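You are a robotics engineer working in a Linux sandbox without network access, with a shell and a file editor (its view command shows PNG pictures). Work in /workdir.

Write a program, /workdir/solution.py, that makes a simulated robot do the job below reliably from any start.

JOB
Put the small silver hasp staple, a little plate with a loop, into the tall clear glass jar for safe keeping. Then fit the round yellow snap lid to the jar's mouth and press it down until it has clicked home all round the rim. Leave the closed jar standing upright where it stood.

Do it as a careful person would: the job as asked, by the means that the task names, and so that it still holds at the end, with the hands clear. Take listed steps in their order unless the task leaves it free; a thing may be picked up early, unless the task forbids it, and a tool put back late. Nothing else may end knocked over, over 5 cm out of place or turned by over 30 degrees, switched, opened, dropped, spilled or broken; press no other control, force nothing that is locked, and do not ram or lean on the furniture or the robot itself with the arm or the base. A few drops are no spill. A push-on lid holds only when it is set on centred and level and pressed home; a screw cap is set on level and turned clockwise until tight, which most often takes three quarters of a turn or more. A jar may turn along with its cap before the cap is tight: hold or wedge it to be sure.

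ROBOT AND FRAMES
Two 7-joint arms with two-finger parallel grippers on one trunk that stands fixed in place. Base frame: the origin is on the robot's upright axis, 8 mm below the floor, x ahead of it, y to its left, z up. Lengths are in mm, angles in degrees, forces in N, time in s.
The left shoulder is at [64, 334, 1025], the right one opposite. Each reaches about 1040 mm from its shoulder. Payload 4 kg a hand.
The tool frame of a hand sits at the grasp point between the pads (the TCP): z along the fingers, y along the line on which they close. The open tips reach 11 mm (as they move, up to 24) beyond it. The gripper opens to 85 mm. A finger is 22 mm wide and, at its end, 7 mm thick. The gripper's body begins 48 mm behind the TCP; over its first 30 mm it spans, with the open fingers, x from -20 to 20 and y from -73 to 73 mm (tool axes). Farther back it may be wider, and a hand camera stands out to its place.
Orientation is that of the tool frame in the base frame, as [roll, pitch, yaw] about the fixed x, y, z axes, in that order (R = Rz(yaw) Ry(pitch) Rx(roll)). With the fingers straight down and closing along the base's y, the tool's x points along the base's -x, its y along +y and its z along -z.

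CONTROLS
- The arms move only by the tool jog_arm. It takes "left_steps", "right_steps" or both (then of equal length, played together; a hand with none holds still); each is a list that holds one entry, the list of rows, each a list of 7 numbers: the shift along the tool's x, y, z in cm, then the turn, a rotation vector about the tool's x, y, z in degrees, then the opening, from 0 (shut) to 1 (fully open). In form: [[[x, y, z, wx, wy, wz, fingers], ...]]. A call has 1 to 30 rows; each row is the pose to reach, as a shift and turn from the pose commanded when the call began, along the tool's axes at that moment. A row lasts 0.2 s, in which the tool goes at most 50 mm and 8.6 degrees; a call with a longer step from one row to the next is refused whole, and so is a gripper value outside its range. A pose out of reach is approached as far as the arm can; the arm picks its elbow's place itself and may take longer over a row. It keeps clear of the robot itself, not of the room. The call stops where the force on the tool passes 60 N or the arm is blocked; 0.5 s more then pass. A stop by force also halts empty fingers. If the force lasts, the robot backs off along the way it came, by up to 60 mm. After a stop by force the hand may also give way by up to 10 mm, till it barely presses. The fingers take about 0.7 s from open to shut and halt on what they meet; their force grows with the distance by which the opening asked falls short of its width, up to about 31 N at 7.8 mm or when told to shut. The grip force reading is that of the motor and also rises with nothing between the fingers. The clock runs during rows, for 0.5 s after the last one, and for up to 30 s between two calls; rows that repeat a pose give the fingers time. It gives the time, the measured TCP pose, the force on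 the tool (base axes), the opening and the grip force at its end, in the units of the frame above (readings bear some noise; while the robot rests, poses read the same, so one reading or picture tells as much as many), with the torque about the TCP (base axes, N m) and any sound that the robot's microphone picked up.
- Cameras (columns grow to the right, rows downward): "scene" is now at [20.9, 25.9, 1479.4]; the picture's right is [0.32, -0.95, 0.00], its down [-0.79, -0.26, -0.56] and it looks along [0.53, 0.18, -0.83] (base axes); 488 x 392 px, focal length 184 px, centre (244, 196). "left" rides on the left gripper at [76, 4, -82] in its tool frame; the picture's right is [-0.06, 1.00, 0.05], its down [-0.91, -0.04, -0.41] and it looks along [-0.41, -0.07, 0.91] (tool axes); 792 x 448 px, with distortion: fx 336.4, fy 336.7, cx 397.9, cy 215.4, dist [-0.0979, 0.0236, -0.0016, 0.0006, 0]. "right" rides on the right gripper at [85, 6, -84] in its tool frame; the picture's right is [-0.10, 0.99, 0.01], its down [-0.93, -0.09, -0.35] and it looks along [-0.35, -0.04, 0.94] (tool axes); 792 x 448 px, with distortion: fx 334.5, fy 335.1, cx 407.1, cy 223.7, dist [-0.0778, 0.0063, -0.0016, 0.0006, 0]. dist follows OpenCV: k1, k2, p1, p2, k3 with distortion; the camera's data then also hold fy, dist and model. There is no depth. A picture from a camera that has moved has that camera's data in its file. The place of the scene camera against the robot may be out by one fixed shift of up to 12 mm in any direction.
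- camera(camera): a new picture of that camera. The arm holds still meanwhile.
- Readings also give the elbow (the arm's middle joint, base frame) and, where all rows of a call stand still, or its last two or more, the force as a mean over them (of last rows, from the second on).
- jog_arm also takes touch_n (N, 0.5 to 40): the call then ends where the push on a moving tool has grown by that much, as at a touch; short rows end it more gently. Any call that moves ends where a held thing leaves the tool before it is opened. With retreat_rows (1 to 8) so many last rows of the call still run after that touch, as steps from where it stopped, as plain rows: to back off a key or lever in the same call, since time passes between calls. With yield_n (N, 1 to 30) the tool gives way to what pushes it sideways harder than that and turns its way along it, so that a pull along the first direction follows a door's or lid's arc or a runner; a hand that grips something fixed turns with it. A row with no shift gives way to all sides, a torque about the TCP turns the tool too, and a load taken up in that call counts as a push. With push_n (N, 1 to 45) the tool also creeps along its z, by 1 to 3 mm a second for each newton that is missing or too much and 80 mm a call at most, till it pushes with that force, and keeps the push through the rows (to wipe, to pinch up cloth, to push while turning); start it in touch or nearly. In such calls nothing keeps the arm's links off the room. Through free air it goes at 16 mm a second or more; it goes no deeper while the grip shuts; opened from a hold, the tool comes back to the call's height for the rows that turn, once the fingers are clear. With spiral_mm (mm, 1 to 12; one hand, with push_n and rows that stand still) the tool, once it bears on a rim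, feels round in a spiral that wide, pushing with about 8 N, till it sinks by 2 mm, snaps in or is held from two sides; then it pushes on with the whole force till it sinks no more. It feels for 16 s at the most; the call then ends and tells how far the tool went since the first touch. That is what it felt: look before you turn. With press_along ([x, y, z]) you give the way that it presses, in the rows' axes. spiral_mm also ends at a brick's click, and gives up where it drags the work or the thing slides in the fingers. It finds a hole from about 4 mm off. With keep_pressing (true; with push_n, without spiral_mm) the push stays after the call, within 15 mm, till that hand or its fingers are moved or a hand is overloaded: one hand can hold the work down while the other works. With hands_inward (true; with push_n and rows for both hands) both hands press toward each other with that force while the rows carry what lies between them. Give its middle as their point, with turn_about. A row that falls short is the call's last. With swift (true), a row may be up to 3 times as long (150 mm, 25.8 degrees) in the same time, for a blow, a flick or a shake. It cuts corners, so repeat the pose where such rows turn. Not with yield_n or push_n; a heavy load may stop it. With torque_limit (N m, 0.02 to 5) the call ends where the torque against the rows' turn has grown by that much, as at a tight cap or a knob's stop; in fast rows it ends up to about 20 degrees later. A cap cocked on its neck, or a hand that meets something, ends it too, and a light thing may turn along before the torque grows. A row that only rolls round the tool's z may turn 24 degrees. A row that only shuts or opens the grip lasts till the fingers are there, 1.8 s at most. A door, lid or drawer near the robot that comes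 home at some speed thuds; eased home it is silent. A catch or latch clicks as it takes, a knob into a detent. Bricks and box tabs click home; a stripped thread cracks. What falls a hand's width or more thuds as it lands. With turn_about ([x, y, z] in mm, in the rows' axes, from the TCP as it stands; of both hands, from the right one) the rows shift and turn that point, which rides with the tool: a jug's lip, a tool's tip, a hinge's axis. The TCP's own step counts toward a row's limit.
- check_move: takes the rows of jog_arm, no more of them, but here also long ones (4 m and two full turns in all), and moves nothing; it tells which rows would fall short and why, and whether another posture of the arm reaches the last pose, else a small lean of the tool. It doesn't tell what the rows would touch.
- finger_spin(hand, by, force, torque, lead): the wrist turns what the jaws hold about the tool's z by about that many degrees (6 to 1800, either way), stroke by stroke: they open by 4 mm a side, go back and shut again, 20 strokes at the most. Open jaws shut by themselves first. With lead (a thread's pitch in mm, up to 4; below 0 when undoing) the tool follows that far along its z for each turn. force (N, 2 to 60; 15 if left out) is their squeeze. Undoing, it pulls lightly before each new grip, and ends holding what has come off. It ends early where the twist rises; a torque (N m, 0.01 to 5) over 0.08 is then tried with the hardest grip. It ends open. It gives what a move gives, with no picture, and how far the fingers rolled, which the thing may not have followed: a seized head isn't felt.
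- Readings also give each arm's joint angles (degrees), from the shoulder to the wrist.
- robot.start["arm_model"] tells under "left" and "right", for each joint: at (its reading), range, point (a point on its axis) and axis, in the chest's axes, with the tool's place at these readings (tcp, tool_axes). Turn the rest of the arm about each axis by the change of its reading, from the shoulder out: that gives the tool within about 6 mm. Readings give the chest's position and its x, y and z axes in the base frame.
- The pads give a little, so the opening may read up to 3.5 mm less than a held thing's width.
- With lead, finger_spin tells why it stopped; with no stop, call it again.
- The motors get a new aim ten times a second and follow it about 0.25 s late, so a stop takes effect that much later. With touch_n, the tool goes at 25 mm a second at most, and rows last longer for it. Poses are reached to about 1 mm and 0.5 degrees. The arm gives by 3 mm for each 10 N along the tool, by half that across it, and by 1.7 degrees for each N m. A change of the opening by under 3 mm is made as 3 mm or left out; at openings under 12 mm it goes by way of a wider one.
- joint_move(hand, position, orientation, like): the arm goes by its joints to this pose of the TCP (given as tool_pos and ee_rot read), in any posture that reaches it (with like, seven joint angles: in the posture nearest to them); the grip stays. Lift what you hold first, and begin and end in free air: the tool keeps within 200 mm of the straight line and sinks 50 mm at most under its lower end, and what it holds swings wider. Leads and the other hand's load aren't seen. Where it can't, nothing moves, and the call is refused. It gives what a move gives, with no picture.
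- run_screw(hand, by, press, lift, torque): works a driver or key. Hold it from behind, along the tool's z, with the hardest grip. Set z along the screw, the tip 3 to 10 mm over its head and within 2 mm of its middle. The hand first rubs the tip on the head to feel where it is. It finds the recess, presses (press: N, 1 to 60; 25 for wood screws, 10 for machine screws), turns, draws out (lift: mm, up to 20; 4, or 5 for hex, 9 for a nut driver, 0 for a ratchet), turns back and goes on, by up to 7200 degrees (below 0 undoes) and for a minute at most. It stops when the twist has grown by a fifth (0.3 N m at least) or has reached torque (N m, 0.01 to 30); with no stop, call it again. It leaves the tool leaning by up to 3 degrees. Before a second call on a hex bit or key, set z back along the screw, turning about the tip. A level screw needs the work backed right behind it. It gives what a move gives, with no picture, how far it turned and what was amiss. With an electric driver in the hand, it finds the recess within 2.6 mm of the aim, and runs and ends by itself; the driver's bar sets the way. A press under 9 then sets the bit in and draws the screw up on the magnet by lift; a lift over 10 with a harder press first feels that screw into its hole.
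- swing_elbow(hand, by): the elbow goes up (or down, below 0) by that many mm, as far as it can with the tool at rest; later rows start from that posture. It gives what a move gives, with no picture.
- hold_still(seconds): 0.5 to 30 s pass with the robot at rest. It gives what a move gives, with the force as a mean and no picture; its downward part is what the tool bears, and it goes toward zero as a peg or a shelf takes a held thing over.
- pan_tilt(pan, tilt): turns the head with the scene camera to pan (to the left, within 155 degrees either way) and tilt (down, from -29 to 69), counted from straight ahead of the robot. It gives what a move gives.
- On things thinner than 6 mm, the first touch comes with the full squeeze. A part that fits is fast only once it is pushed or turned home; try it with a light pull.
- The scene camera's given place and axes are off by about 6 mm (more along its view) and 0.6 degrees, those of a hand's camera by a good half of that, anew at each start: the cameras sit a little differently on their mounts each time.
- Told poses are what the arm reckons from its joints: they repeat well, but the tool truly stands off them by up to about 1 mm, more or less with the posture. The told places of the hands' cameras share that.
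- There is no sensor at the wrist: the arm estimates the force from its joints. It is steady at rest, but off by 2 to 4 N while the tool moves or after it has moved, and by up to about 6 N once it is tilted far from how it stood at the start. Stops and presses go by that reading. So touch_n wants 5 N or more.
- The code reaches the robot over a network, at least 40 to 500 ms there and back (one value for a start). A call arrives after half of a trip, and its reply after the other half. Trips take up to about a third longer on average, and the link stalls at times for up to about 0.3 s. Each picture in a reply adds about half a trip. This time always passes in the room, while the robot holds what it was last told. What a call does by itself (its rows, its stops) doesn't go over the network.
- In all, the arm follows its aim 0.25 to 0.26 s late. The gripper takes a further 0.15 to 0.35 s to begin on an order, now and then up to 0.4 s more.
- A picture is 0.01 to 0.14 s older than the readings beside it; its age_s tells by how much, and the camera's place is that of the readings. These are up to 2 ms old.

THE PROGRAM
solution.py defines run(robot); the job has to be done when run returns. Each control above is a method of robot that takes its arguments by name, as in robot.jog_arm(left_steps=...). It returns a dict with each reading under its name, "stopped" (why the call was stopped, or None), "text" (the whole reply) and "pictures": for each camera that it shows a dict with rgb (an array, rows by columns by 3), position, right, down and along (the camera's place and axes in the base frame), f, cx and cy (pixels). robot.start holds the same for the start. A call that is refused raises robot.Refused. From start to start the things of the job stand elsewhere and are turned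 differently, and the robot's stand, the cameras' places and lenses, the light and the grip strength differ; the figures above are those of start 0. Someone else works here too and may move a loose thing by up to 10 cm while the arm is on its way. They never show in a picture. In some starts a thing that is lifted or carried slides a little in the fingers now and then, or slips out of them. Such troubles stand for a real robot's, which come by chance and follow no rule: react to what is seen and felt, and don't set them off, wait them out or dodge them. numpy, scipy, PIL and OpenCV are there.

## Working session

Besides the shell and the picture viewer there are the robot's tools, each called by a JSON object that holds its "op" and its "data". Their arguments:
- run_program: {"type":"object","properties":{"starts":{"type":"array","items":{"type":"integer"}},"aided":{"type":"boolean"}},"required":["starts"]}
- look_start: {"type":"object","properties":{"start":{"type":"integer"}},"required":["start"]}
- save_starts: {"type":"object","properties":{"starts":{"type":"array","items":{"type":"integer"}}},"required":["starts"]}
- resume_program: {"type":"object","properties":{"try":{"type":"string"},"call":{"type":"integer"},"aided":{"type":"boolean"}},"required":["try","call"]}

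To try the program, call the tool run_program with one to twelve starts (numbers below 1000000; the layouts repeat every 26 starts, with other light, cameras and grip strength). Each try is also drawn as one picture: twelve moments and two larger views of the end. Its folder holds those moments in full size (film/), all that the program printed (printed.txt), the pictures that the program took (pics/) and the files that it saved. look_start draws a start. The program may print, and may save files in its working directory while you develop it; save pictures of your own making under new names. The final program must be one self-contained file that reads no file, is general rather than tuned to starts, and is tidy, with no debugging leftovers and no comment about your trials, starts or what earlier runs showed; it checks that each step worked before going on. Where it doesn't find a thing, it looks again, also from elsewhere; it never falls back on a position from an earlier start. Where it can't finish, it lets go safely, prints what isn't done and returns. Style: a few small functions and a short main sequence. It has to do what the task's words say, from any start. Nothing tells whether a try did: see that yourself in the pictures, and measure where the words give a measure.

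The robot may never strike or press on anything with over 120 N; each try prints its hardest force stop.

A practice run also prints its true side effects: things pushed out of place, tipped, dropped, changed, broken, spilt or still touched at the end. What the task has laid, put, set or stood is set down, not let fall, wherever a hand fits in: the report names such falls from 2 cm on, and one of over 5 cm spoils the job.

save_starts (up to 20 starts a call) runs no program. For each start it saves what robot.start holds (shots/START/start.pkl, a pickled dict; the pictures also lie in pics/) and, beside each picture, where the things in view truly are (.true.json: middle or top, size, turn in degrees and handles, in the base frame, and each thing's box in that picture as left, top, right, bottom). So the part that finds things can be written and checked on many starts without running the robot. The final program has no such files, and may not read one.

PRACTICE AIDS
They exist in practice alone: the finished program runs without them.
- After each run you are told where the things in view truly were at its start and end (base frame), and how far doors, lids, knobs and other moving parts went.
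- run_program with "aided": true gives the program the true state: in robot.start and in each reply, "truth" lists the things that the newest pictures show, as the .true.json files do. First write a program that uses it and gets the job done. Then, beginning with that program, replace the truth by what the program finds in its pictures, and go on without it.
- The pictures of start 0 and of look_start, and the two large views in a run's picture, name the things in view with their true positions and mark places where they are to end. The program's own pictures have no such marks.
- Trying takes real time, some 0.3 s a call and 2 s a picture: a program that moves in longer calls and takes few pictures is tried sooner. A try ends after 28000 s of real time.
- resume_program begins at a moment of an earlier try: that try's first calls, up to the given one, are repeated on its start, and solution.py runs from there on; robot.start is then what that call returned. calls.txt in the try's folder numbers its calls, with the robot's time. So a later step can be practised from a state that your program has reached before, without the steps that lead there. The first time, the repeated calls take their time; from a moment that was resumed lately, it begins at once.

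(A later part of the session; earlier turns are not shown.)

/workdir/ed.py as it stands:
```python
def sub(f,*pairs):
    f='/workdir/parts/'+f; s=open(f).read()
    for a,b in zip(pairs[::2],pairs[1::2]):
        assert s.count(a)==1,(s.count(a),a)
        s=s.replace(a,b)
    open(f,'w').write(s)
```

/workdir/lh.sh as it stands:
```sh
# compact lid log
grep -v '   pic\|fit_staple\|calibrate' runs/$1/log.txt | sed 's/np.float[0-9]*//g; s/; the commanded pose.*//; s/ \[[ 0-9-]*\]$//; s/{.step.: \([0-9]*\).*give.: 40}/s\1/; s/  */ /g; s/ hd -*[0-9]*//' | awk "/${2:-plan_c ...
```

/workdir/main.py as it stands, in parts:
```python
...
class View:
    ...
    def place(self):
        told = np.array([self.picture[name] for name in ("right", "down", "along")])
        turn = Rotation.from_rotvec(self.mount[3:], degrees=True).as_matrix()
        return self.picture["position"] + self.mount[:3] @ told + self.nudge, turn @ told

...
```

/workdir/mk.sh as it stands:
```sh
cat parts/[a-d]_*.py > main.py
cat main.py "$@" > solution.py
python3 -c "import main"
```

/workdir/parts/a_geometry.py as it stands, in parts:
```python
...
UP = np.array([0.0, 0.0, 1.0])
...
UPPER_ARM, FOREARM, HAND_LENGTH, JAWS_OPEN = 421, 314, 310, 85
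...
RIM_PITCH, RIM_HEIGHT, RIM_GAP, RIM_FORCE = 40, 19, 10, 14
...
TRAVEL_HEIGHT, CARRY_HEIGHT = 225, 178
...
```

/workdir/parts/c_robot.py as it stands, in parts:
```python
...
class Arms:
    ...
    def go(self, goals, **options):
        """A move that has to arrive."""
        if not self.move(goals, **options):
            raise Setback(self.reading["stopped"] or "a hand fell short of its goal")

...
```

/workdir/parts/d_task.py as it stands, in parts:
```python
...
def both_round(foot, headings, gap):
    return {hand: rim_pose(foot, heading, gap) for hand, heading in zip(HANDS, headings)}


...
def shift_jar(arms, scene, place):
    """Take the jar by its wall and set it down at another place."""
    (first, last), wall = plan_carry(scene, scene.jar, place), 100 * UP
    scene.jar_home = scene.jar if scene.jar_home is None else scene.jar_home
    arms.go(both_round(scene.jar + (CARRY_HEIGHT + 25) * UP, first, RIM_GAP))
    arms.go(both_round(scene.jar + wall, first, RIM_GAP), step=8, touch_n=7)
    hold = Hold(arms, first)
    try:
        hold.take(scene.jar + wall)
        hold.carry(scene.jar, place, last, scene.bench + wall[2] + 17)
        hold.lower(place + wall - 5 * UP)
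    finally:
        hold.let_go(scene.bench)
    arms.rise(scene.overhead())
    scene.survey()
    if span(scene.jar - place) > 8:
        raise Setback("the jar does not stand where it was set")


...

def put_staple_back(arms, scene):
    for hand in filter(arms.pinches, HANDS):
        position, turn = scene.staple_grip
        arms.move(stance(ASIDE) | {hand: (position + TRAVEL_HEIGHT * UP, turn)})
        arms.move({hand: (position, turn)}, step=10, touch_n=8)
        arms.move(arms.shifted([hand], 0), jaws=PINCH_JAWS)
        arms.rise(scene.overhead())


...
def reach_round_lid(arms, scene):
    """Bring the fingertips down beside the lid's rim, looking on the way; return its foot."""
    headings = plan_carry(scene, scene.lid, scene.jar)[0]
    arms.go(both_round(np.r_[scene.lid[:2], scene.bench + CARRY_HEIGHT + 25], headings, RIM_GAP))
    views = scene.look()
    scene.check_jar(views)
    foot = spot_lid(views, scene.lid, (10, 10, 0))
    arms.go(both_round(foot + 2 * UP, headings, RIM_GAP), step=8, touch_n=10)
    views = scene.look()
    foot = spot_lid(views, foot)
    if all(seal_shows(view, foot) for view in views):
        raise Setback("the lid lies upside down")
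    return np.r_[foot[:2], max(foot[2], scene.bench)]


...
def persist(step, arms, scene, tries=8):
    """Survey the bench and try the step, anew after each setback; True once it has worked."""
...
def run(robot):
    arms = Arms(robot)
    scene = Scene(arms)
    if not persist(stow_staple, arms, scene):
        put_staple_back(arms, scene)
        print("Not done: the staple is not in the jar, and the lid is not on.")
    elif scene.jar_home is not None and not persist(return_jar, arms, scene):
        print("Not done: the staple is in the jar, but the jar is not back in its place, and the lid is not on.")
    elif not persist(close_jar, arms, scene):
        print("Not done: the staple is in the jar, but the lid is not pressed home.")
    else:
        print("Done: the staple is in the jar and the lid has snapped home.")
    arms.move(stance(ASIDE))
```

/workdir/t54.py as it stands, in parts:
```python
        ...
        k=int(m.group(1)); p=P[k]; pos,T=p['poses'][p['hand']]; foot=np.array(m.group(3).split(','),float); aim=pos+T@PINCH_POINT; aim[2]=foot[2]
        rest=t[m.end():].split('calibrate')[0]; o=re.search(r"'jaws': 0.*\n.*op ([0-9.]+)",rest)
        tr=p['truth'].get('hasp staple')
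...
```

```bash
cd /workdir && sh lh.sh 058_start42 plan_carry 200 | grep 'ease\|TRUTH lid\|rise' | sed "s/{.*}//; s/back_off.//"
```

```text
275.8 ease s5 True  | err [-0.3 0.4 -0.2] F [3.2, 2.2, -1.6] op 86.4 | err [ 0.3 -0.3 -0.1] F [2.0, -2.1, -2.1] op 85.8
277.6 ease s5 True  | err [-0.1 -1.7 4.6] F [5.4, -1.4, 4.5] op 84.7 | err [-0.1 1.7 2.5] F [0.7, 2.0, 2.5] op 85.0
279.3 ease s5 True  | err [-0.4 -0.3 0. ] F [4.0, -2.0, -2.0] op 84.7 | err [ 0.1 0.1 -0.2] F [2.4, 1.4, 0.2] op 85.0
282.6 rise  True  | err [-0.4 -0.4 0.1] F [3.5, -0.4, -1.5] op 84.7 | err [ 0.5 -0.3 -1. ] F [2.8, 2.5, -3.0] op 85.0
 TRUTH lid [727.0, -149.0, 793.0] 0 -84.0
389.4 ease s5 True  | err [ 0.1 1. -0.1] F [2.9, 1.4, -2.3] op 86.4 | err [0.5 0.3 0.1] F [3.3, -1.6, 1.4] op 85.8
391.1 ease s5 True  | err [-0.3 -2.4 4.8] F [3.7, -3.3, 2.4] op 85.0 | err [-0.7 2.6 2.9] F [-0.5, 2.7, 3.9] op 85.0
392.9 ease s5 True  | err [-0.1 -0.4 -0.2] F [2.1, -1.8, -2.0] op 84.7 | err [-0.1 0.1 0.1] F [1.0, 0.6, 1.0] op 85.0
396.3 rise  True  | err [-0.9 0. 0.3] F [3.2, -0.2, -0.1] op 84.7 | err [-0.3 0.8 0.5] F [1.0, 1.2, -0.6] op 85.0
 TRUTH lid [730.0, -150.0, 793.0] 0 -86.0
502.6 ease s5 True  | err [ 0. 0.4 -0.1] F [1.6, 3.0, -1.5] op 86.4 | err [ 0.5 -0.5 0.2] F [5.9, -2.8, -1.1] op 85.0
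504.4 ease s5 True  | err [ 0. -2.3 4.7] F [2.9, -5.1, 1.6] op 85.0 | err [-0.7 2.5 2.7] F [2.4, 2.9, 1.8] op 85.0
506.1 ease s5 True  | err [-0.1 0. 0.2] F [2.1, -0.8, -1.6] op 84.7 | err [-0.2 -0. 0. ] F [1.8, 0.5, 0.8] op 85.0
509.5 rise  True  | err [-0.9 -0.4 0.7] F [4.5, 1.2, -0.7] op 84.7 | err [-0.2 -0. 0.5] F [2.3, 1.3, -1.5] op 85.0
 TRUTH lid [733.0, -152.0, 793.0] 0 -86.0
 TRUTH lid [777.0, 100.0, 949.0] 0 -95.0
 TRUTH lid [778.0, 100.0, 949.0] 0 -95.0
615.9 ease s5 True  | err [0.2 0.5 0.2] F [2.5, -0.2, 1.1] op 86.1 | err [ 0.3 -0.7 0.3] F [2.1, 0.4, 0.8] op 85.8
617.8 ease s5 True  | err [ 0. -0.4 0. ] F [2.9, 0.6, 1.0] op 84.7 | err [ 0.4 -0. 0.6] F [1.3, 1.6, -0.9] op 85.0
619.7 ease s5 True  | err [ 0.2 -0.2 -0.7] F [0.6, -1.9, -0.7] op 84.7 | err [ 0.1 -0.1 0.3] F [1.2, -0.9, -1.9] op 85.0
 TRUTH lid [777.0, 100.0, 949.0] 0 -94.0
622.8 rise  True  | err [ 0.1 -0.3 -0.5] F [2.7, -1.5, 0.6] op 84.7 | err [-0.3 0.2 -0.3] F [0.9, -1.2, 1.5] op 85.0
639.7 rise  True  | err [ 0.3 -0.9 0.1] F [2.0, -0.1, 0.5] op 44.1 | err [-0.1 -0.7 -0.4] F [2.0, 0.0, 0.1] op 44.1
641.4 rise/press_lid/close_jar  True  | err [ 0.5 -0.4 -0.4] F [2.0, -0.2, 0.8] op 85.0 | err [-0.1 -0.4 0.5] F [1.6, 0.2, 0.4] op 85.0
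 TRUTH lid [777.0, 100.0, 948.0] 0 -94.0
643.9 rise  True  | err [ 0.3 -0.1 -0.6] F [3.7, -0.7, -1.8] op 85.0 | err [ 0.1 0. -0.3] F [3.3, 0.7, 0.1] op 85.0
```

```bash
cd /workdir && python3 - <<'E'
from ed import sub
sub('d_task.py','''    arms.go(both_round(np.r_[scene.lid[:2], scene.bench + CARRY_HEIGHT + 25], headings, RIM_GAP))''','''    arms.go(both_round(np.r_[scene.lid[:2], scene.bench + CARRY_HEIGHT + 25], headings, RIM_GAP), jaws=JAWS_OPEN)''',
'''(CARRY_HEIGHT + 25) * UP, first, RIM_GAP))''','''(CARRY_HEIGHT + 25) * UP, first, RIM_GAP), jaws=JAWS_OPEN)''',
'''    if not persist(stow_staple, arms, scene):
        put_staple_back(arms, scene)
        print("Not done: the staple is not in the jar, and the lid is not on.")
    elif scene.jar_home is not None and not persist(return_jar, arms, scene):
        print("Not done: the staple is in the jar, but the jar is not back in its place, and the lid is not on.")
''','''    stowed = persist(stow_staple, arms, scene)
    put_staple_back(arms, scene)
    if scene.jar_home is not None and not persist(return_jar, arms, scene):
        print("Not done: the jar is not back in its place.")
    if not stowed:
        print("Not done: the staple is not in the jar, and the lid is not on.")
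''','''def put_staple_back(arms, scene):
''','''def put_staple_back(arms, scene):
    """If a hand still holds the staple, set it down where it was taken."""
''')
import glob,re,collections
A=collections.Counter();B=collections.Counter()
for f in glob.glob('runs/0[2-5]*/log.txt'):
    L=open(f).read().splitlines()
    for i,l in enumerate(L):
        if "'jaws': 0" in l:
            for m in L[i+1:i+3]:
                g=re.match(r'      [lr] .* op (\S+)',m)
                if g: (A if 'slide' in l else B)[float(g[1])]+=1
print(sorted(A.items())); print(sorted(B.items()))
E
```

```text
[(0.0, 46)]
[(0.0, 12), (1.9, 10), (2.0, 40), (2.1, 8), (2.2, 1), (17.1, 1), (17.6, 1), (17.9, 2), (18.0, 2)]
```

```bash
cd /workdir && sh mk.sh parts/z_dev.py; awk 'length>120' main.py; wc -l main.py
```

```text
914 main.py
```

{"op": "run_program", "data": {"starts": [312,313,314,315,316,317,318,319,320,321,323,324]}}

```text
start 312: the program ran to its end; ended at 249 s after 89 calls; force stops 0; side effects: none; picture: runs/059_start312/film.png
truly, at the start (base frame, mm): hasp staple middle [734.0, 146.0, 798.0], turned 78.0 degrees; glass storage jar middle [607.0, 160.0, 870.0], turned 164.0 degrees
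truly, at the end (base frame, mm): hasp staple middle [610.0, 160.0, 803.0], turned 72.0 degrees; glass storage jar middle [607.0, 160.0, 870.0], turned 164.0 degrees; steel backing bar middle [789.0, 583.0, 801.0], turned -83.0 degrees; lid middle [607.0, 160.0, 955.0], turned -83.0 degrees; punched disc middle [831.0, 349.0, 788.0], turned -7.0 degrees; old punched disc middle [838.0, 340.0, 788.0], turned -67.0 degrees; hinge leaf middle [922.0, -585.0, 794.0], turned to -19.9 degrees (shut 0.0, open -180.0); sheet offcut middle [937.0, -554.0, 793.0], turned -91.0 degrees; hinge leaf middle [953.0, -566.0, 791.0], turned to 0.0 degrees (shut 0.0, open -180.0); black hinge middle [938.0, -605.0, 795.0], turned 1.0 degrees; hinge leaf middle [957.0, -588.0, 803.0], turned to 0.0 degrees (shut 0.0, open -180.0); small tin middle [562.0, 773.0, 818.0], turned -83.0 degrees; black hinge middle [955.0, -567.0, 789.0], turned -123.0 degrees; black hinge middle [958.0, -590.0, 801.0], turned -132.0 degrees; black hinge middle [960.0, -597.0, 794.0], turned -126.0 degrees; hinge leaf middle [974.0, -600.0, 797.0], turned to -45.2 degrees (shut 0.0, open -180.0)
truly, parts that move: hinge leaf turns from 0 (shut) to -180 (open) degrees: 0 at the start, 0 to 0 on the way, 0 at the end; hinge leaf turns from 0 (shut) to -180 (open) degrees: 0 at the start, 0 to 0 on the way, 0 at the end; hinge leaf turns from 0 (shut) to -180 (open) degrees: -14.5 at the start, -14.5 to -14.5 on the way, -14.5 at the end; hinge leaf turns from 0 (shut) to -180 (open) degrees: -86.8 at the start, -86.8 to -86.8 on the way, -86.8 at the end; hinge leaf turns from 0 (shut) to -180 (open) degrees: 0 at the start, 0 to 0 on the way, 0 at the end; hinge leaf turns from 0 (shut) to -180 (open) degrees: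 -19.9 at the start, -19.9 to -19.9 on the way, -19.9 at the end; hinge leaf turns from 0 (shut) to -180 (open) degrees: 0 at the start, 0 to 0 on the way, 0 at the end; hinge leaf turns from 0 (shut) to -180 (open) degrees: -58.8 at the start, -58.8 to -58.8 on the way, -58.8 at the end
Done: the staple is in the jar and the lid has snapped home.

start 313: the program ran to its end; ended at 666 s after 205 calls; force stops 0; side effects: staple on the floor; picture: runs/059_start313/film.png
truly, at the start (base frame, mm): hasp staple middle [777.0, 283.0, 785.0], turned 75.0 degrees; glass storage jar middle [737.0, -33.0, 856.0], turned -55.0 degrees
truly, at the end (base frame, mm): hasp staple middle [211.0, 546.0, 4.0], turned -6.0 degrees; glass storage jar middle [737.0, -33.0, 856.0], turned -55.0 degrees; lid middle [719.0, -252.0, 787.0], turned -96.0 degrees; small tin middle [778.0, 687.0, 804.0], turned -96.0 degrees; steel backing bar middle [957.0, 452.0, 788.0], turned -96.0 degrees; sheet offcut middle [849.0, -690.0, 780.0], turned -104.0 degrees; punched disc middle [943.0, 322.0, 775.0], turned -67.0 degrees; punched disc middle [952.0, 314.0, 775.0], turned -65.0 degrees; old punched disc middle [961.0, 322.0, 775.0], turned -79.0 degrees; punched disc middle [962.0, 306.0, 775.0], turned -22.0 degrees; rivet middle [1017.0, -468.0, 777.0], turned -91.0 degrees; spare bolt guide middle [992.0, -582.0, 779.0], turned -21.0 degrees; punched disc middle [976.0, 307.0, 775.0], turned 147.0 degrees
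truly, parts that move: left drawer slides from 0 (shut) to 330 (open) mm: 0 at the start, 0 to 0 on the way, 0 at the end; hinge leaf turns from 0 (shut) to -180 (open) degrees: -86.8 at the start, -86.8 to -86.8 on the way, -86.8 at the end; hinge leaf turns from 0 (shut) to -180 (open) degrees: 0 at the start, 0 to 0 on the way, 0 at the end; hinge leaf turns from 0 (shut) to -180 (open) degrees: 0 at the start, 0 to 0 on the way, 0 at the end; hinge leaf turns from 0 (shut) to -180 (open) degrees: -14.5 at the start, -14.5 to -14.5 on the way, -14.5 at the end; hinge leaf turns from 0 (shut) to -180 (open) degrees: 0 at the start, 0 to 0 on the way, 0 at the end; hinge leaf turns from 0 (shut) to -180 (open) degrees: 0 at the start, 0 to 0 on the way, 0 at the end; hinge leaf turns from 0 (shut) to -180 (open) degrees: 0 at the start, 0 to 0 on the way, 0 at the end
stow_staple: the staple is not seen where it was sought
stow_staple: the staple has slipped from the fingers
stow_staple: stopped in row 8 (left hand): the held thing left the tool; the commanded pose is now the measured one
stow_staple: stopped in row 5 (left hand): the held thing left the tool; the commanded pose is now the measured one
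stow_staple: the staple has slipped from the fingers
stow_staple: the staple is not seen where it was sought
stow_staple: the fingers did not come down on the bench beside the staple
stow_staple: the staple is not seen where it was sought
Not done: the staple is not in the jar, and the lid is not on.

start 314: the program ran to its end; ended at 232 s after 90 calls; force stops 0; side effects: none; picture: runs/059_start314/film.png
truly, at the start (base frame, mm): hasp staple middle [720.0, 370.0, 791.0], turned -52.0 degrees; glass storage jar middle [796.0, 110.0, 863.0], turned -179.0 degrees
truly, at the end (base frame, mm): hasp staple middle [810.0, 105.0, 796.0], turned -107.0 degrees; glass storage jar middle [796.0, 109.0, 863.0], turned -179.0 degrees; steel backing bar middle [828.0, 618.0, 795.0], turned -84.0 degrees; black hinge middle [876.0, -571.0, 788.0], turned -145.0 degrees; hinge leaf middle [921.0, -553.0, 788.0], turned to 0.0 degrees (shut 0.0, open -180.0); black hinge middle [924.0, -553.0, 786.0], turned -105.0 degrees; black hinge middle [936.0, -537.0, 784.0], turned -140.0 degrees; hinge leaf middle [938.0, -539.0, 782.0], turned to 0.0 degrees (shut 0.0, open -180.0); lid middle [796.0, 109.0, 948.0], turned -92.0 degrees; hinge leaf middle [949.0, -551.0, 787.0], turned to -18.1 degrees (shut 0.0, open -180.0); black hinge middle [950.0, -552.0, 782.0], turned -142.0 degrees; sheet offcut middle [965.0, -521.0, 786.0], turned -92.0 degrees; black hinge middle [955.0, -575.0, 790.0], turned -109.0 degrees; hinge leaf middle [958.0, -575.0, 788.0], turned to 0.0 degrees (shut 0.0, open -180.0); black hinge middle [965.0, -572.0, 788.0], turned 1.0 degrees; hinge leaf middle [965.0, -569.0, 786.0], turned to 0.0 degrees (shut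 0.0, open -180.0)
truly, parts that move: hinge leaf turns from 0 (shut) to -180 (open) degrees: 0 at the start, 0 to 0 on the way, 0 at the end; hinge leaf turns from 0 (shut) to -180 (open) degrees: 0 at the start, 0 to 0 on the way, 0 at the end; hinge leaf turns from 0 (shut) to -180 (open) degrees: -58.8 at the start, -58.8 to -58.8 on the way, -58.8 at the end; hinge leaf turns from 0 (shut) to -180 (open) degrees: -14.1 at the start, -14.1 to -14.1 on the way, -14.1 at the end; hinge leaf turns from 0 (shut) to -180 (open) degrees: -86.8 at the start, -86.8 to -86.8 on the way, -86.8 at the end; hinge leaf turns from 0 (shut) to -180 (open) degrees: 0 at the start, 0 to 0 on the way, 0 at the end; hinge leaf turns from 0 (shut) to -180 (open) degrees: 0 at the start, 0 to 0 on the way, 0 at the end; hinge leaf turns from 0 (shut) to -180 (open) degrees: -0 at the start, -0 to -0 on the way, -0 at the end
Done: the staple is in the jar and the lid has snapped home.

start 315: the program ran to its end; ended at 221 s after 91 calls; force stops 0; side effects: none; picture: runs/059_start315/film.png
truly, at the start (base frame, mm): hasp staple middle [848.0, 78.0, 798.0], turned -124.0 degrees; glass storage jar middle [704.0, -85.0, 869.0], turned 176.0 degrees
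truly, at the end (base frame, mm): hasp staple middle [715.0, -88.0, 803.0], turned -123.0 degrees; glass storage jar middle [706.0, -85.0, 869.0], turned 176.0 degrees; small tin middle [755.0, 649.0, 817.0], turned -97.0 degrees; steel backing bar middle [931.0, 412.0, 800.0], turned -97.0 degrees; lid middle [706.0, -85.0, 955.0], turned -96.0 degrees; sheet offcut middle [808.0, -729.0, 793.0], turned -105.0 degrees; rivet middle [978.0, -509.0, 789.0], turned -90.0 degrees; spare bolt guide middle [981.0, -581.0, 793.0], turned -2.0 degrees; front bolt guide middle [974.0, -656.0, 836.0], slid to 41.4 (shut 29.0, open 85.0); rivet snap middle [906.0, -719.0, 802.0], turned 142.0 degrees; front bolt guide middle [976.0, -666.0, 820.0], slid to 29.0 (shut 29.0, open 85.0); ball-pein hammer middle [943.0, -555.0, 800.0], turned 32.0 degrees; spare bolt guide middle [999.0, -646.0, 825.0], turned -19.0 degrees
truly, parts that move: front bolt guide slides from 29 (shut) to 85 (open) mm: 41.4 at the start, 29 to 41.4 on the way, 29 at the end; hinge leaf turns from 0 (shut) to -180 (open) degrees: 0 at the start, 0 to 0 on the way, 0 at the end; hinge leaf turns from 0 (shut) to -180 (open) degrees: -87.1 at the start, -87.1 to -87.1 on the way, -87.1 at the end; hinge leaf turns from 0 (shut) to -180 (open) degrees: 0 at the start, 0 to 0 on the way, 0 at the end; hinge leaf turns from 0 (shut) to -180 (open) degrees: -19.1 at the start, -19.1 to -19.1 on the way, -19.1 at the end
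Done: the staple is in the jar and the lid has snapped home.

start 316: the program ran to its end; ended at 223 s after 90 calls; force stops 0; side effects: none; picture: runs/059_start316/film.png
truly, at the start (base frame, mm): hasp staple middle [673.0, 41.0, 788.0], turned 179.0 degrees; glass storage jar middle [744.0, -39.0, 860.0], turned 0.0 degrees; lid middle [658.0, -272.0, 790.0], turned -97.0 degrees
truly, at the end (base frame, mm): hasp staple middle [755.0, -46.0, 793.0], turned -120.0 degrees; glass storage jar middle [744.0, -38.0, 860.0], turned 0.0 degrees; small tin middle [730.0, 666.0, 808.0], turned -97.0 degrees; steel backing bar middle [906.0, 428.0, 791.0], turned -97.0 degrees; sheet offcut middle [783.0, -713.0, 783.0], turned -105.0 degrees; rivet middle [954.0, -493.0, 780.0], turned -91.0 degrees; front bolt guide middle [950.0, -640.0, 826.0], slid to 41.4 (shut 29.0, open 85.0); spare bolt guide middle [956.0, -564.0, 783.0], turned -2.0 degrees; rivet snap middle [881.0, -702.0, 792.0], turned 142.0 degrees; ball-pein hammer middle [918.0, -538.0, 790.0], turned 32.0 degrees; spare bolt guide middle [974.0, -630.0, 815.0], turned -19.0 degrees; lid middle [744.0, -38.0, 945.0], turned -94.0 degrees; rivet middle [998.0, -532.0, 780.0], turned 51.0 degrees; sliding bolt middle [978.0, -686.0, 831.0], turned 162.0 degrees
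truly, parts that move: front bolt guide slides from 29 (shut) to 85 (open) mm: 41.4 at the start, 41.4 to 41.4 on the way, 41.4 at the end; left drawer slides from 0 (shut) to 330 (open) mm: 0 at the start, 0 to 0 on the way, 0 at the end; hinge leaf turns from 0 (shut) to -180 (open) degrees: 0 at the start, 0 to 0 on the way, 0 at the end; hinge leaf turns from 0 (shut) to -180 (open) degrees: -87.2 at the start, -87.2 to -87.2 on the way, -87.2 at the end; hinge leaf turns from 0 (shut) to -180 (open) degrees: 0 at the start, 0 to 0 on the way, 0 at the end; hinge leaf turns from 0 (shut) to -180 (open) degrees: -20.5 at the start, -20.5 to -20.5 on the way, -20.5 at the end
Done: the staple is in the jar and the lid has snapped home.

start 317: the program ran to its end; ended at 304 s after 118 calls; force stops 0; side effects: none; picture: runs/059_start317/film.png
truly, at the start (base frame, mm): hasp staple middle [683.0, 384.0, 788.0], turned 149.0 degrees; glass storage jar middle [765.0, 258.0, 859.0], turned -23.0 degrees
truly, at the end (base frame, mm): hasp staple middle [771.0, 257.0, 793.0], turned 83.0 degrees; glass storage jar middle [765.0, 258.0, 859.0], turned -23.0 degrees; lid middle [765.0, 258.0, 944.0], turned -90.0 degrees; old punched disc middle [839.0, 346.0, 777.0], turned -50.0 degrees; old punched disc middle [820.0, 315.0, 777.0], turned -112.0 degrees; punched disc middle [853.0, 347.0, 777.0], turned -50.0 degrees; old punched disc middle [828.0, 307.0, 777.0], turned -82.0 degrees; black hinge middle [824.0, -633.0, 784.0], turned -152.0 degrees; old punched disc middle [884.0, 376.0, 777.0], turned -49.0 degrees; steel backing bar middle [912.0, 554.0, 791.0], turned -90.0 degrees; punched disc middle [851.0, 310.0,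 777.0], turned 170.0 degrees; old punched disc middle [873.0, 317.0, 777.0], turned -4.0 degrees; old punched disc middle [848.0, 289.0, 777.0], turned -28.0 degrees; old punched disc middle [866.0, 278.0, 777.0], turned -24.0 degrees; sheet offcut middle [917.0, -593.0, 782.0], turned -98.0 degrees; punched disc middle [861.0, 261.0, 777.0], turned -79.0 degrees
truly, parts that move: hinge leaf turns from 0 (shut) to -180 (open) degrees: 0 at the start, 0 to 0 on the way, 0 at the end; hinge leaf turns from 0 (shut) to -180 (open) degrees: 0 at the start, 0 to 0 on the way, 0 at the end; hinge leaf turns from 0 (shut) to -180 (open) degrees: -14.5 at the start, -14.5 to -14.5 on the way, -14.5 at the end; hinge leaf turns from 0 (shut) to -180 (open) degrees: -86.8 at the start, -86.8 to -86.8 on the way, -86.8 at the end; hinge leaf turns from 0 (shut) to -180 (open) degrees: 0 at the start, 0 to 0 on the way, 0 at the end; hinge leaf turns from 0 (shut) to -180 (open) degrees: -58.9 at the start, -58.9 to -58.9 on the way, -58.9 at the end; hinge leaf turns from 0 (shut) to -180 (open) degrees: 0 at the start, 0 to 0 on the way, 0 at the end; hinge leaf turns from 0 (shut) to -180 (open) degrees: 0 at the start, 0 to 0 on the way, 0 at the end
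stow_staple: the staple has slipped from the fingers
Done: the staple is in the jar and the lid has snapped home.

start 318: the program ran to its end; ended at 306 s after 110 calls; force stops 0; side effects: none; picture: runs/059_start318/film.png
truly, at the start (base frame, mm): hasp staple middle [715.0, 16.0, 797.0], turned 72.0 degrees; glass storage jar middle [680.0, 170.0, 868.0], turned 99.0 degrees
truly, at the end (base frame, mm): hasp staple middle [660.0, 178.0, 802.0], turned 50.0 degrees; glass storage jar middle [680.0, 171.0, 868.0], turned 98.0 degrees; lid middle [680.0, 171.0, 953.0], turned -61.0 degrees; steel backing bar middle [843.0, 598.0, 799.0], turned -87.0 degrees; sheet offcut middle [913.0, -547.0, 792.0], turned -95.0 degrees; hinge leaf middle [927.0, -560.0, 790.0], turned to 0.0 degrees (shut 0.0, open -180.0); hinge leaf middle [930.0, -582.0, 801.0], turned to 0.0 degrees (shut 0.0, open -180.0); black hinge middle [929.0, -561.0, 787.0], turned -127.0 degrees; black hinge middle [931.0, -584.0, 799.0], turned -136.0 degrees; hinge leaf middle [947.0, -595.0, 796.0], turned to -45.3 degrees (shut 0.0, open -180.0); black hinge middle [946.0, -594.0, 787.0], turned -153.0 degrees; small tin middle [630.0, 802.0, 816.0], turned -87.0 degrees; rivet snap middle [1009.0, -521.0, 801.0], turned 151.0 degrees
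truly, parts that move: hinge leaf turns from 0 (shut) to -180 (open) degrees: 0 at the start, 0 to 0 on the way, 0 at the end; hinge leaf turns from 0 (shut) to -180 (open) degrees: 0 at the start, 0 to 0 on the way, 0 at the end; hinge leaf turns from 0 (shut) to -180 (open) degrees: -86.7 at the start, -86.7 to -86.7 on the way, -86.7 at the end; hinge leaf turns from 0 (shut) to -180 (open) degrees: -14.5 at the start, -14.5 to -14.5 on the way, -14.5 at the end; hinge leaf turns from 0 (shut) to -180 (open) degrees: -58.8 at the start, -58.8 to -58.8 on the way, -58.8 at the end; hinge leaf turns from 0 (shut) to -180 (open) degrees: 0 at the start, 0 to 0 on the way, 0 at the end; hinge leaf turns from 0 (shut) to -180 (open) degrees: 0 at the start, 0 to 0 on the way, 0 at the end; hinge leaf turns from 0 (shut) to -180 (open) degrees: -17.9 at the start, -17.9 to -17.9 on the way, -17.9 at the end
stow_staple: the staple is not seen where it was sought
Done: the staple is in the jar and the lid has snapped home.

start 319: the program ran to its end; ended at 289 s after 111 calls; force stops 0; side effects: none; picture: runs/059_start319/film.png
truly, at the start (base frame, mm): hasp staple middle [813.0, 90.0, 781.0], turned -28.0 degrees; glass storage jar middle [715.0, 57.0, 852.0], turned -66.0 degrees
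truly, at the end (base frame, mm): hasp staple middle [687.0, 68.0, 786.0], turned 67.0 degrees; glass storage jar middle [716.0, 56.0, 852.0], turned -66.0 degrees; steel backing bar middle [873.0, 603.0, 783.0], turned -87.0 degrees; hinge leaf middle [909.0, -571.0, 777.0], turned to 0.0 degrees (shut 0.0, open -180.0); black hinge middle [912.0, -571.0, 775.0], turned -108.0 degrees; black hinge middle [926.0, -556.0, 774.0], turned -143.0 degrees; hinge leaf middle [927.0, -557.0, 771.0], turned to 0.0 degrees (shut 0.0, open -180.0); hinge leaf middle [937.0, -570.0, 777.0], turned to -19.7 degrees (shut 0.0, open -180.0); sheet offcut middle [954.0, -540.0, 776.0], turned -94.0 degrees; black hinge middle [938.0, -572.0, 772.0], turned -145.0 degrees; hinge leaf middle [969.0, -553.0, 774.0], turned to 0.0 degrees (shut 0.0, open -180.0); hinge leaf middle [972.0, -575.0, 786.0], turned to 0.0 degrees (shut 0.0, open -180.0); black hinge middle [974.0, -578.0, 784.0], turned -135.0 degrees; black hinge middle [971.0, -555.0, 772.0], turned -126.0 degrees; small tin middle [657.0, 806.0, 800.0], turned -87.0 degrees; lid middle [716.0, 56.0, 937.0], turned -102.0 degrees
truly, parts that move: hinge leaf turns from 0 (shut) to -180 (open) degrees: 0 at the start, 0 to 0 on the way, 0 at the end; hinge leaf turns from 0 (shut) to -180 (open) degrees: 0 at the start, 0 to 0 on the way, 0 at the end; hinge leaf turns from 0 (shut) to -180 (open) degrees: -14.2 at the start, -14.2 to -14.2 on the way, -14.2 at the end; hinge leaf turns from 0 (shut) to -180 (open) degrees: -58.9 at the start, -58.9 to -58.9 on the way, -58.9 at the end; hinge leaf turns from 0 (shut) to -180 (open) degrees: -86.8 at the start, -86.8 to -86.8 on the way, -86.8 at the end; hinge leaf turns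 from 0 (shut) to -180 (open) degrees: 0 at the start, 0 to 0 on the way, 0 at the end; hinge leaf turns from 0 (shut) to -180 (open) degrees: 0 at the start, 0 to 0 on the way, 0 at the end; hinge leaf turns from 0 (shut) to -180 (open) degrees: 0 at the start, 0 to 0 on the way, 0 at the end
Done: the staple is in the jar and the lid has snapped home.

start 320: the program ran to its end; ended at 229 s after 88 calls; force stops 0; side effects: none; picture: runs/059_start320/film.png
truly, at the start (base frame, mm): hasp staple middle [661.0, 178.0, 790.0], turned 2.0 degrees; glass storage jar middle [699.0, 2.0, 862.0], turned -57.0 degrees; lid middle [617.0, -139.0, 792.0], turned -67.0 degrees
truly, at the end (base frame, mm): hasp staple middle [706.0, -1.0, 795.0], turned 63.0 degrees; glass storage jar middle [699.0, 2.0, 862.0], turned -57.0 degrees; steel backing bar middle [806.0, 579.0, 793.0], turned -87.0 degrees; sheet offcut middle [868.0, -566.0, 785.0], turned -95.0 degrees; rivet snap middle [965.0, -541.0, 794.0], turned 151.0 degrees; small tin middle [594.0, 785.0, 810.0], turned -87.0 degrees; front bolt guide middle [1022.0, -468.0, 828.0], slid to 41.4 (shut 29.0, open 85.0); spare bolt guide middle [1024.0, -529.0, 841.0], turned -67.0 degrees; spare bolt guide middle [994.0, -438.0, 785.0], turned 168.0 degrees; front bolt guide middle [1026.0, -549.0, 835.0], slid to 46.4 (shut 29.0, open 85.0); front bolt guide middle [1026.0, -478.0, 813.0], slid to 29.0 (shut 29.0, open 85.0); spare bolt guide middle [971.0, -599.0, 785.0], turned -57.0 degrees; spare bolt guide middle [1017.0, -392.0, 785.0], turned 8.0 degrees; spare bolt guide middle [1045.0, -454.0, 817.0], turned -9.0 degrees; sliding bolt middle [1057.0, -510.0, 833.0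], turned 171.0 degrees
truly, parts that move: hinge leaf turns from 0 (shut) to -180 (open) degrees: 0 at the start, 0 to 0 on the way, 0 at the end; hinge leaf turns from 0 (shut) to -180 (open) degrees: -86.8 at the start, -86.8 to -86.8 on the way, -86.8 at the end; hinge leaf turns from 0 (shut) to -180 (open) degrees: -13.9 at the start, -13.9 to -13.9 on the way, -13.9 at the end; hinge leaf turns from 0 (shut) to -180 (open) degrees: 0 at the start, 0 to 0 on the way, 0 at the end; hinge leaf turns from 0 (shut) to -180 (open) degrees: 0 at the start, 0 to 0 on the way, 0 at the end; front bolt guide slides from 29 (shut) to 85 (open) mm: 41.4 at the start, 29 to 46.4 on the way, 29 at the end; left drawer slides from 0 (shut) to 330 (open) mm: 0 at the start, 0 to 0 on the way, 0 at the end
Done: the staple is in the jar and the lid has snapped home.

start 321: the program ran to its end; ended at 214 s after 88 calls; force stops 0; side effects: none; picture: runs/059_start321/film.png
truly, at the start (base frame, mm): hasp staple middle [747.0, 303.0, 795.0], turned 11.0 degrees; glass storage jar middle [777.0, 157.0, 866.0], turned -143.0 degrees
truly, at the end (base frame, mm): hasp staple middle [784.0, 156.0, 800.0], turned 82.0 degrees; glass storage jar middle [777.0, 157.0, 866.0], turned -143.0 degrees; steel backing bar middle [866.0, 575.0, 797.0], turned -86.0 degrees; lid middle [777.0, 157.0, 951.0], turned -89.0 degrees; punched disc middle [845.0, 267.0, 784.0], turned -49.0 degrees; old punched disc middle [861.0, 278.0, 784.0], turned -90.0 degrees; punched disc middle [883.0, 283.0, 784.0], turned -9.0 degrees; small tin middle [648.0, 774.0, 814.0], turned -86.0 degrees; old punched disc middle [861.0, 254.0, 784.0], turned -24.0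 degrees; black hinge middle [935.0, -583.0, 787.0], turned -142.0 degrees; punched disc middle [949.0, 343.0, 784.0], turned -42.0 degrees; sheet offcut middle [963.0, -568.0, 789.0], turned -94.0 degrees; punched disc middle [964.0, 336.0, 784.0], turned -35.0 degrees; hinge leaf middle [978.0, -580.0, 787.0], turned to 0.0 degrees (shut 0.0, open -180.0); hinge leaf middle [981.0, -603.0, 799.0], turned to 0.0 degrees (shut 0.0, open -180.0); black hinge middle [962.0, -640.0, 800.0], turned -125.0 degrees
truly, parts that move: hinge leaf turns from 0 (shut) to -180 (open) degrees: 0 at the start, 0 to 0 on the way, 0 at the end; hinge leaf turns from 0 (shut) to -180 (open) degrees: 0 at the start, 0 to 0 on the way, 0 at the end; hinge leaf turns from 0 (shut) to -180 (open) degrees: -14.5 at the start, -14.5 to -14.5 on the way, -14.5 at the end; hinge leaf turns from 0 (shut) to -180 (open) degrees: -86.8 at the start, -86.8 to -86.8 on the way, -86.8 at the end; hinge leaf turns from 0 (shut) to -180 (open) degrees: -58.9 at the start, -58.9 to -58.9 on the way, -58.9 at the end; hinge leaf turns from 0 (shut) to -180 (open) degrees: 0 at the start, 0 to 0 on the way, 0 at the end; hinge leaf turns from 0 (shut) to -180 (open) degrees: 0 at the start, 0 to 0 on the way, 0 at the end; hinge leaf turns from 0 (shut) to -180 (open) degrees: 0 at the start, 0 to 0 on the way, 0 at the end
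Done: the staple is in the jar and the lid has snapped home.

start 323: the program ran to its end; ended at 287 s after 109 calls; force stops 0; side effects: none; picture: runs/059_start323/film.png
truly, at the start (base frame, mm): hasp staple middle [712.0, 135.0, 786.0], turned -56.0 degrees; glass storage jar middle [591.0, -30.0, 857.0], turned -179.0 degrees; lid middle [651.0, -199.0, 787.0], turned -37.0 degrees
truly, at the end (base frame, mm): hasp staple middle [588.0, -27.0, 791.0], turned -126.0 degrees; glass storage jar middle [591.0, -30.0, 857.0], turned -180.0 degrees; steel backing bar middle [829.0, 557.0, 788.0], turned -90.0 degrees; sheet offcut middle [850.0, -590.0, 780.0], turned -98.0 degrees; small tin middle [624.0, 770.0, 805.0], turned -90.0 degrees; rivet snap middle [948.0, -568.0, 790.0], turned 149.0 degrees; front bolt guide middle [1007.0, -497.0, 823.0], slid to 41.4 (shut 29.0, open 85.0); spare bolt guide middle [1007.0, -557.0, 836.0], turned -69.0 degrees; spare bolt guide middle [981.0, -466.0, 780.0], turned -15.0 degrees; front bolt guide middle [1011.0, -507.0, 808.0], slid to 29.0 (shut 29.0, open 85.0); front bolt guide middle [1009.0, -578.0, 830.0], slid to 46.4 (shut 29.0, open 85.0); spare bolt guide middle [1005.0, -421.0, 780.0], turned 6.0 degrees; spare bolt guide middle [1031.0, -484.0, 812.0], turned -11.0 degrees; rivet middle [993.0, -350.0, 777.0], turned -83.0 degrees; sliding bolt middle [1041.0, -540.0, 829.0], turned 169.0 degrees; lid middle [591.0, -30.0, 942.0], turned -36.0 degrees
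truly, parts that move: hinge leaf turns from 0 (shut) to -180 (open) degrees: -86.7 at the start, -86.7 to -86.7 on the way, -86.7 at the end; hinge leaf turns from 0 (shut) to -180 (open) degrees: 0 at the start, 0 to 0 on the way, 0 at the end; hinge leaf turns from 0 (shut) to -180 (open) degrees: 0 at the start, 0 to 0 on the way, 0 at the end; hinge leaf turns from 0 (shut) to -180 (open) degrees: -14.2 at the start, -14.2 to -14.2 on the way, -14.2 at the end; front bolt guide slides from 29 (shut) to 85 (open) mm: 41.4 at the start, 29 to 84 on the way, 46.4 at the end; left drawer slides from 0 (shut) to 330 (open) mm: 0 at the start, 0 to 0 on the way, 0 at the end; hinge leaf turns from 0 (shut) to -180 (open) degrees: 0 at the start, 0 to 0 on the way, 0 at the end; hinge leaf turns from 0 (shut) to -180 (open) degrees: 0 at the start, 0 to 0 on the way, 0 at the end
Done: the staple is in the jar and the lid has snapped home.

start 324: the program ran to its end; ended at 321 s after 112 calls; force stops 0; side effects: none; picture: runs/059_start324/film.png
truly, at the start (base frame, mm): hasp staple middle [696.0, 297.0, 798.0], turned 58.0 degrees; glass storage jar middle [759.0, 13.0, 869.0], turned -14.0 degrees
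truly, at the end (base frame, mm): hasp staple middle [768.0, 8.0, 803.0], turned 65.0 degrees; glass storage jar middle [759.0, 13.0, 869.0], turned -14.0 degrees; steel backing bar middle [817.0, 614.0, 801.0], turned -83.0 degrees; hinge leaf middle [925.0, -555.0, 794.0], turned to 0.0 degrees (shut 0.0, open -180.0); black hinge middle [928.0, -556.0, 792.0], turned -105.0 degrees; black hinge middle [940.0, -539.0, 790.0], turned -139.0 degrees; hinge leaf middle [942.0, -541.0, 788.0], turned to 0.0 degrees (shut 0.0, open -180.0); hinge leaf middle [936.0, -598.0, 803.0], turned to 0.0 degrees (shut 0.0, open -180.0); hinge leaf middle [930.0, -592.0, 793.0], turned to 0.0 degrees (shut 0.0, open -180.0); black hinge middle [932.0, -591.0, 791.0], turned -52.0 degrees; black hinge middle [938.0, -599.0, 800.0], turned -112.0 degrees; hinge leaf middle [953.0, -553.0, 793.0], turned to -17.3 degrees (shut 0.0, open -180.0); black hinge middle [954.0, -555.0, 788.0], turned -142.0 degrees; sheet offcut middle [969.0, -523.0, 792.0], turned -91.0 degrees; black hinge middle [959.0, -577.0, 796.0], turned -108.0 degrees; hinge leaf middle [962.0, -577.0, 794.0], turned to 0.0 degrees (shut 0.0, open -180.0)
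truly, parts that move: hinge leaf turns from 0 (shut) to -180 (open) degrees: 0 at the start, 0 to 0 on the way, 0 at the end; hinge leaf turns from 0 (shut) to -180 (open) degrees: 0 at the start, 0 to 0 on the way, 0 at the end; hinge leaf turns from 0 (shut) to -180 (open) degrees: -14.5 at the start, -14.5 to -14.5 on the way, -14.5 at the end; hinge leaf turns from 0 (shut) to -180 (open) degrees: -58.9 at the start, -58.9 to -58.9 on the way, -58.9 at the end; hinge leaf turns from 0 (shut) to -180 (open) degrees: -86.8 at the start, -86.8 to -86.8 on the way, -86.8 at the end; hinge leaf turns from 0 (shut) to -180 (open) degrees: 0 at the start, 0 to 0 on the way, 0 at the end; hinge leaf turns from 0 (shut) to -180 (open) degrees: 0 at the start, 0 to 0 on the way, 0 at the end; hinge leaf turns from 0 (shut) to -180 (open) degrees: 0 at the start, 0 to 0 on the way, 0 at the end
Done: the staple is in the jar and the lid has snapped home.
```

```bash
cd /workdir && grep -h 'check_lid_seated' runs/059_start320/log.txt; grep -v '   pic\|calibrate\|search\|find_staple\|metal_gl\|check_jar\|staple_in_jar' runs/059_start313/log.txt | sed 's/np.float[0-9]*//g; s/; the commanded pose.*one//; s/ \[[ 0-9-]*\]$//; s/  */ /g; s/err \[[^]]*\]//; s/F \[[^]]*\]//; s/.stow_staple//' | awk '/unfold/{s=2;next} s>0{s--;next} {print}' | grep -v '^ r ' | awk '/^[0-9]/{printf "\n%s",$0;next} /^ l /{printf " %s",$0;next} {printf "\n%s",$0}' | grep -v "touch_n.: \(10\|8\)\|jaws.: 50" | cut -c1-200
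```

```text
   search lid_evidence match_lid/spot_lid/check_lid_seated [698.75   2.19 933.44] 0.81
   search lid_evidence match_lid/spot_lid/check_lid_seated [699.06   2.5  933.13] 0.8

 plan_reach plan_pinch/get_at/pick_staple ('left', -15, array([ 0.42, -0. , -0.91]))
 fit_staple pick_staple Staple(score=(0.0), foot=array([762.5 , 269.5 , 770.05]), yaw=(-66.0))
80.9 back_off/rise {'step': 20} True   l [ 768.4 284.1 1010.3]  hd -15  op 50.5
82.3 rise {'jaws': 85} True   l [ 768.5 284.2 1010.4]  hd -15  op 85.1
 plan_reach plan_pinch/get_at/pick_staple ('left', -20, array([ 0.42, 0. , -0.91]))
 fit_staple pick_staple Staple(score=(1.0273147), foot=array([778.5 , 355. , 769.22]), yaw=(72.0))
162.8 pick_staple {'step': 2, 'touch_n': 6} False stopped in row 12 (left hand): the force on the tool changed by as much as was asked; the commanded pose now lies on the row's line, as far along as t
163.6 pick_staple {} True   l [772.2 357.2 803.4]  hd -20  op 50.5
165.6 pick_staple {'jaws': 0, 'rest': 2} True   l [772.4 357. 803.5]  hd -20  op 1.9
167.0 back_off/rise {'step': 20} False stopped in row 4 (left hand): the held thing left the tool   l [771.5 357.3 878.2]  hd -20  op 0.0
169.8 back_off/rise {'step': 20} True   l [ 772. 357.7 1014.3]  hd -20  op 0.0
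171.3 rise/pick_staple {'jaws': 85} True   l [ 772. 357.7 1014.4]  hd -20  op 84.7
172.2 back_off/rise {'step': 20} True   l [ 772. 357.6 1014.3]  hd -20  op 84.7
 plan_reach plan_pinch/get_at/pick_staple ('left', -25, array([ 0.42, -0. , -0.91]))
 fit_staple pick_staple Staple(score=(1.0276251), foot=array([775. , 357. , 773.66]), yaw=(69.0))
251.0 pick_staple {'step': 2, 'touch_n': 6} False stopped in row 15 (left hand): the force on the tool changed by as much as was asked; the commanded pose now lies on the row's line, as far along as t
251.7 pick_staple {} True   l [768.8 360.4 803.6]  hd -25  op 50.2
254.1 pick_staple {'jaws': 0, 'rest': 2} True   l [768.9 360.3 804. ]  hd -25  op 1.9
257.6 back_off/rise {'step': 20} True   l [ 769.4 359.6 1013.9]  hd -25  op 1.9
259.0 rise/pick_staple {'jaws': 85} True 
261.1 lower_into_jar {'step': 20} False stopped in row 8 (left hand): the held thing left the tool ['heard: thud']  l [ 759.3 212.7 1013.3]  hd -29  op 0.0
261.8 back_off/rise {'step': 20} True   l [ 759.1 213.2 1014.7]  hd -26  op 0.0
263.4 rise {'jaws': 85} True   l [ 759.1 212.9 1014.8]  hd -26  op 85.1
 plan_reach plan_pinch/get_at/pick_staple ('left', -85, array([ 0.42, -0. , -0.91]))
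 fit_staple pick_staple Staple(score=(1.0426234), foot=array([701.5 , 216.5 , 773.89]), yaw=(9.0))
343.3 pick_staple {'step': 2, 'touch_n': 6} False stopped in row 15 (left hand): the force on the tool changed by as much as was asked; the commanded pose now lies on the row's line, as far along as t
344.1 pick_staple {} True   l [700.9 223.1 803. ]  hd -85  op 50.5
346.5 pick_staple {'jaws': 0, 'rest': 2} True   l [701.2 222.9 803.5]  hd -85  op 1.9
349.4 back_off/rise {'step': 20} True   l [ 700.7 223.1 1014.6]  hd -85  op 1.9
350.6 rise/pick_staple {'jaws': 85} True 
352.2 lower_into_jar {'step': 20} False stopped in row 5 (left hand): the held thing left the tool ['heard: thud']  l [ 713.8 144.9 1013.6]  hd -29  op 0.0
352.9 back_off/rise {'step': 20} True   l [ 713.6 145.1 1014.6]  hd -68  op 0.0
354.5 rise {'jaws': 85} True   l [ 713.6 145.1 1014.7]  hd -68  op 85.1
 plan_reach plan_pinch/get_at/pick_staple ('left', 15, array([ 0.42, 0. , -0.91]))
 fit_staple pick_staple Staple(score=(0.48560506), foot=array([739.5 , 183. , 773.74]), yaw=(-75.0))
432.1 pick_staple {'step': 2, 'touch_n': 6} False stopped in row 14 (left hand): the force on the tool changed by as much as was asked; the commanded pose now lies on the row's line, as far along as t
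432.9 pick_staple {} True   l [732.8 181.7 803.7]  hd 15  op 50.5
434.9 pick_staple {'jaws': 0, 'rest': 2} True   l [732.9 181.7 804. ]  hd 15  op 22.0
437.6 back_off/rise {'step': 20} False stopped in row 11 (left hand): the held thing left the tool ['heard: thud']  l [ 732.1 181. 1015.8]  hd 15  op 0.0
438.4 back_off/rise {'step': 20} True ['heard: thud, thud']  l [ 733.2 181.2 1014.2]  hd 15  op 0.0
440.1 rise/pick_staple {'jaws': 85} True   l [ 733.1 181.1 1014.3]  hd 15  op 84.7
440.9 back_off/rise {'step': 20} True   l [ 733.1 181.1 1014.2]  hd 15  op 84.7
 plan_reach plan_pinch/get_at/pick_staple ('left', 10, array([ 0.82, -0. , -0.57]))
 fit_staple pick_staple Staple(score=(0.12210877), foot=array([1004.5, 199.5, 773.8]), yaw=(-33.0))
518.7 back_off/rise {'step': 20} True   l [ 987.5 199.2 1013.4]  hd 10  op 50.2
520.0 rise {'jaws': 85} True   l [ 987.5 199.2 1013.4]  hd 10  op 84.7
 plan_reach plan_pinch/get_at/pick_staple ('left', 30, array([ 0.71, 0. , -0.71]))
 fit_staple pick_staple Staple(score=(0.24012686), foot=array([933. , 396.5 , 773.31]), yaw=(81.0))
590.5 pick_staple {'step': 2, 'touch_n': 6} False stopped in row 7 (left hand): the force on the tool changed by as much as was asked; the commanded pose now lies on the row's line, as far along as th
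593.3 back_off/rise {'step': 20} True   l [ 924.7 391.7 1013.1]  hd 30  op 50.2
595.1 rise {'jaws': 85} True   l [ 924.7 391.7 1014. ]  hd 30  op 84.7
 plan_reach plan_pinch/get_at/pick_staple ('left', 10, array([ 0.82, -0. , -0.57]))
 fit_staple pick_staple Staple(score=(0.09992591), foot=array([1002.5 , 198.5 , 772.89]), yaw=(-30.0))
660.2 back_off/rise {'step': 20} True   l [ 987.2 198. 1012.4]  hd 10  op 50.2
661.6 rise {'jaws': 85} True   l [ 987.2 197.9 1012.9]  hd 10  op 84.7
665.6 {} True   l [ 669.9 469.6 1059.7]  hd -65  op 84.7
```

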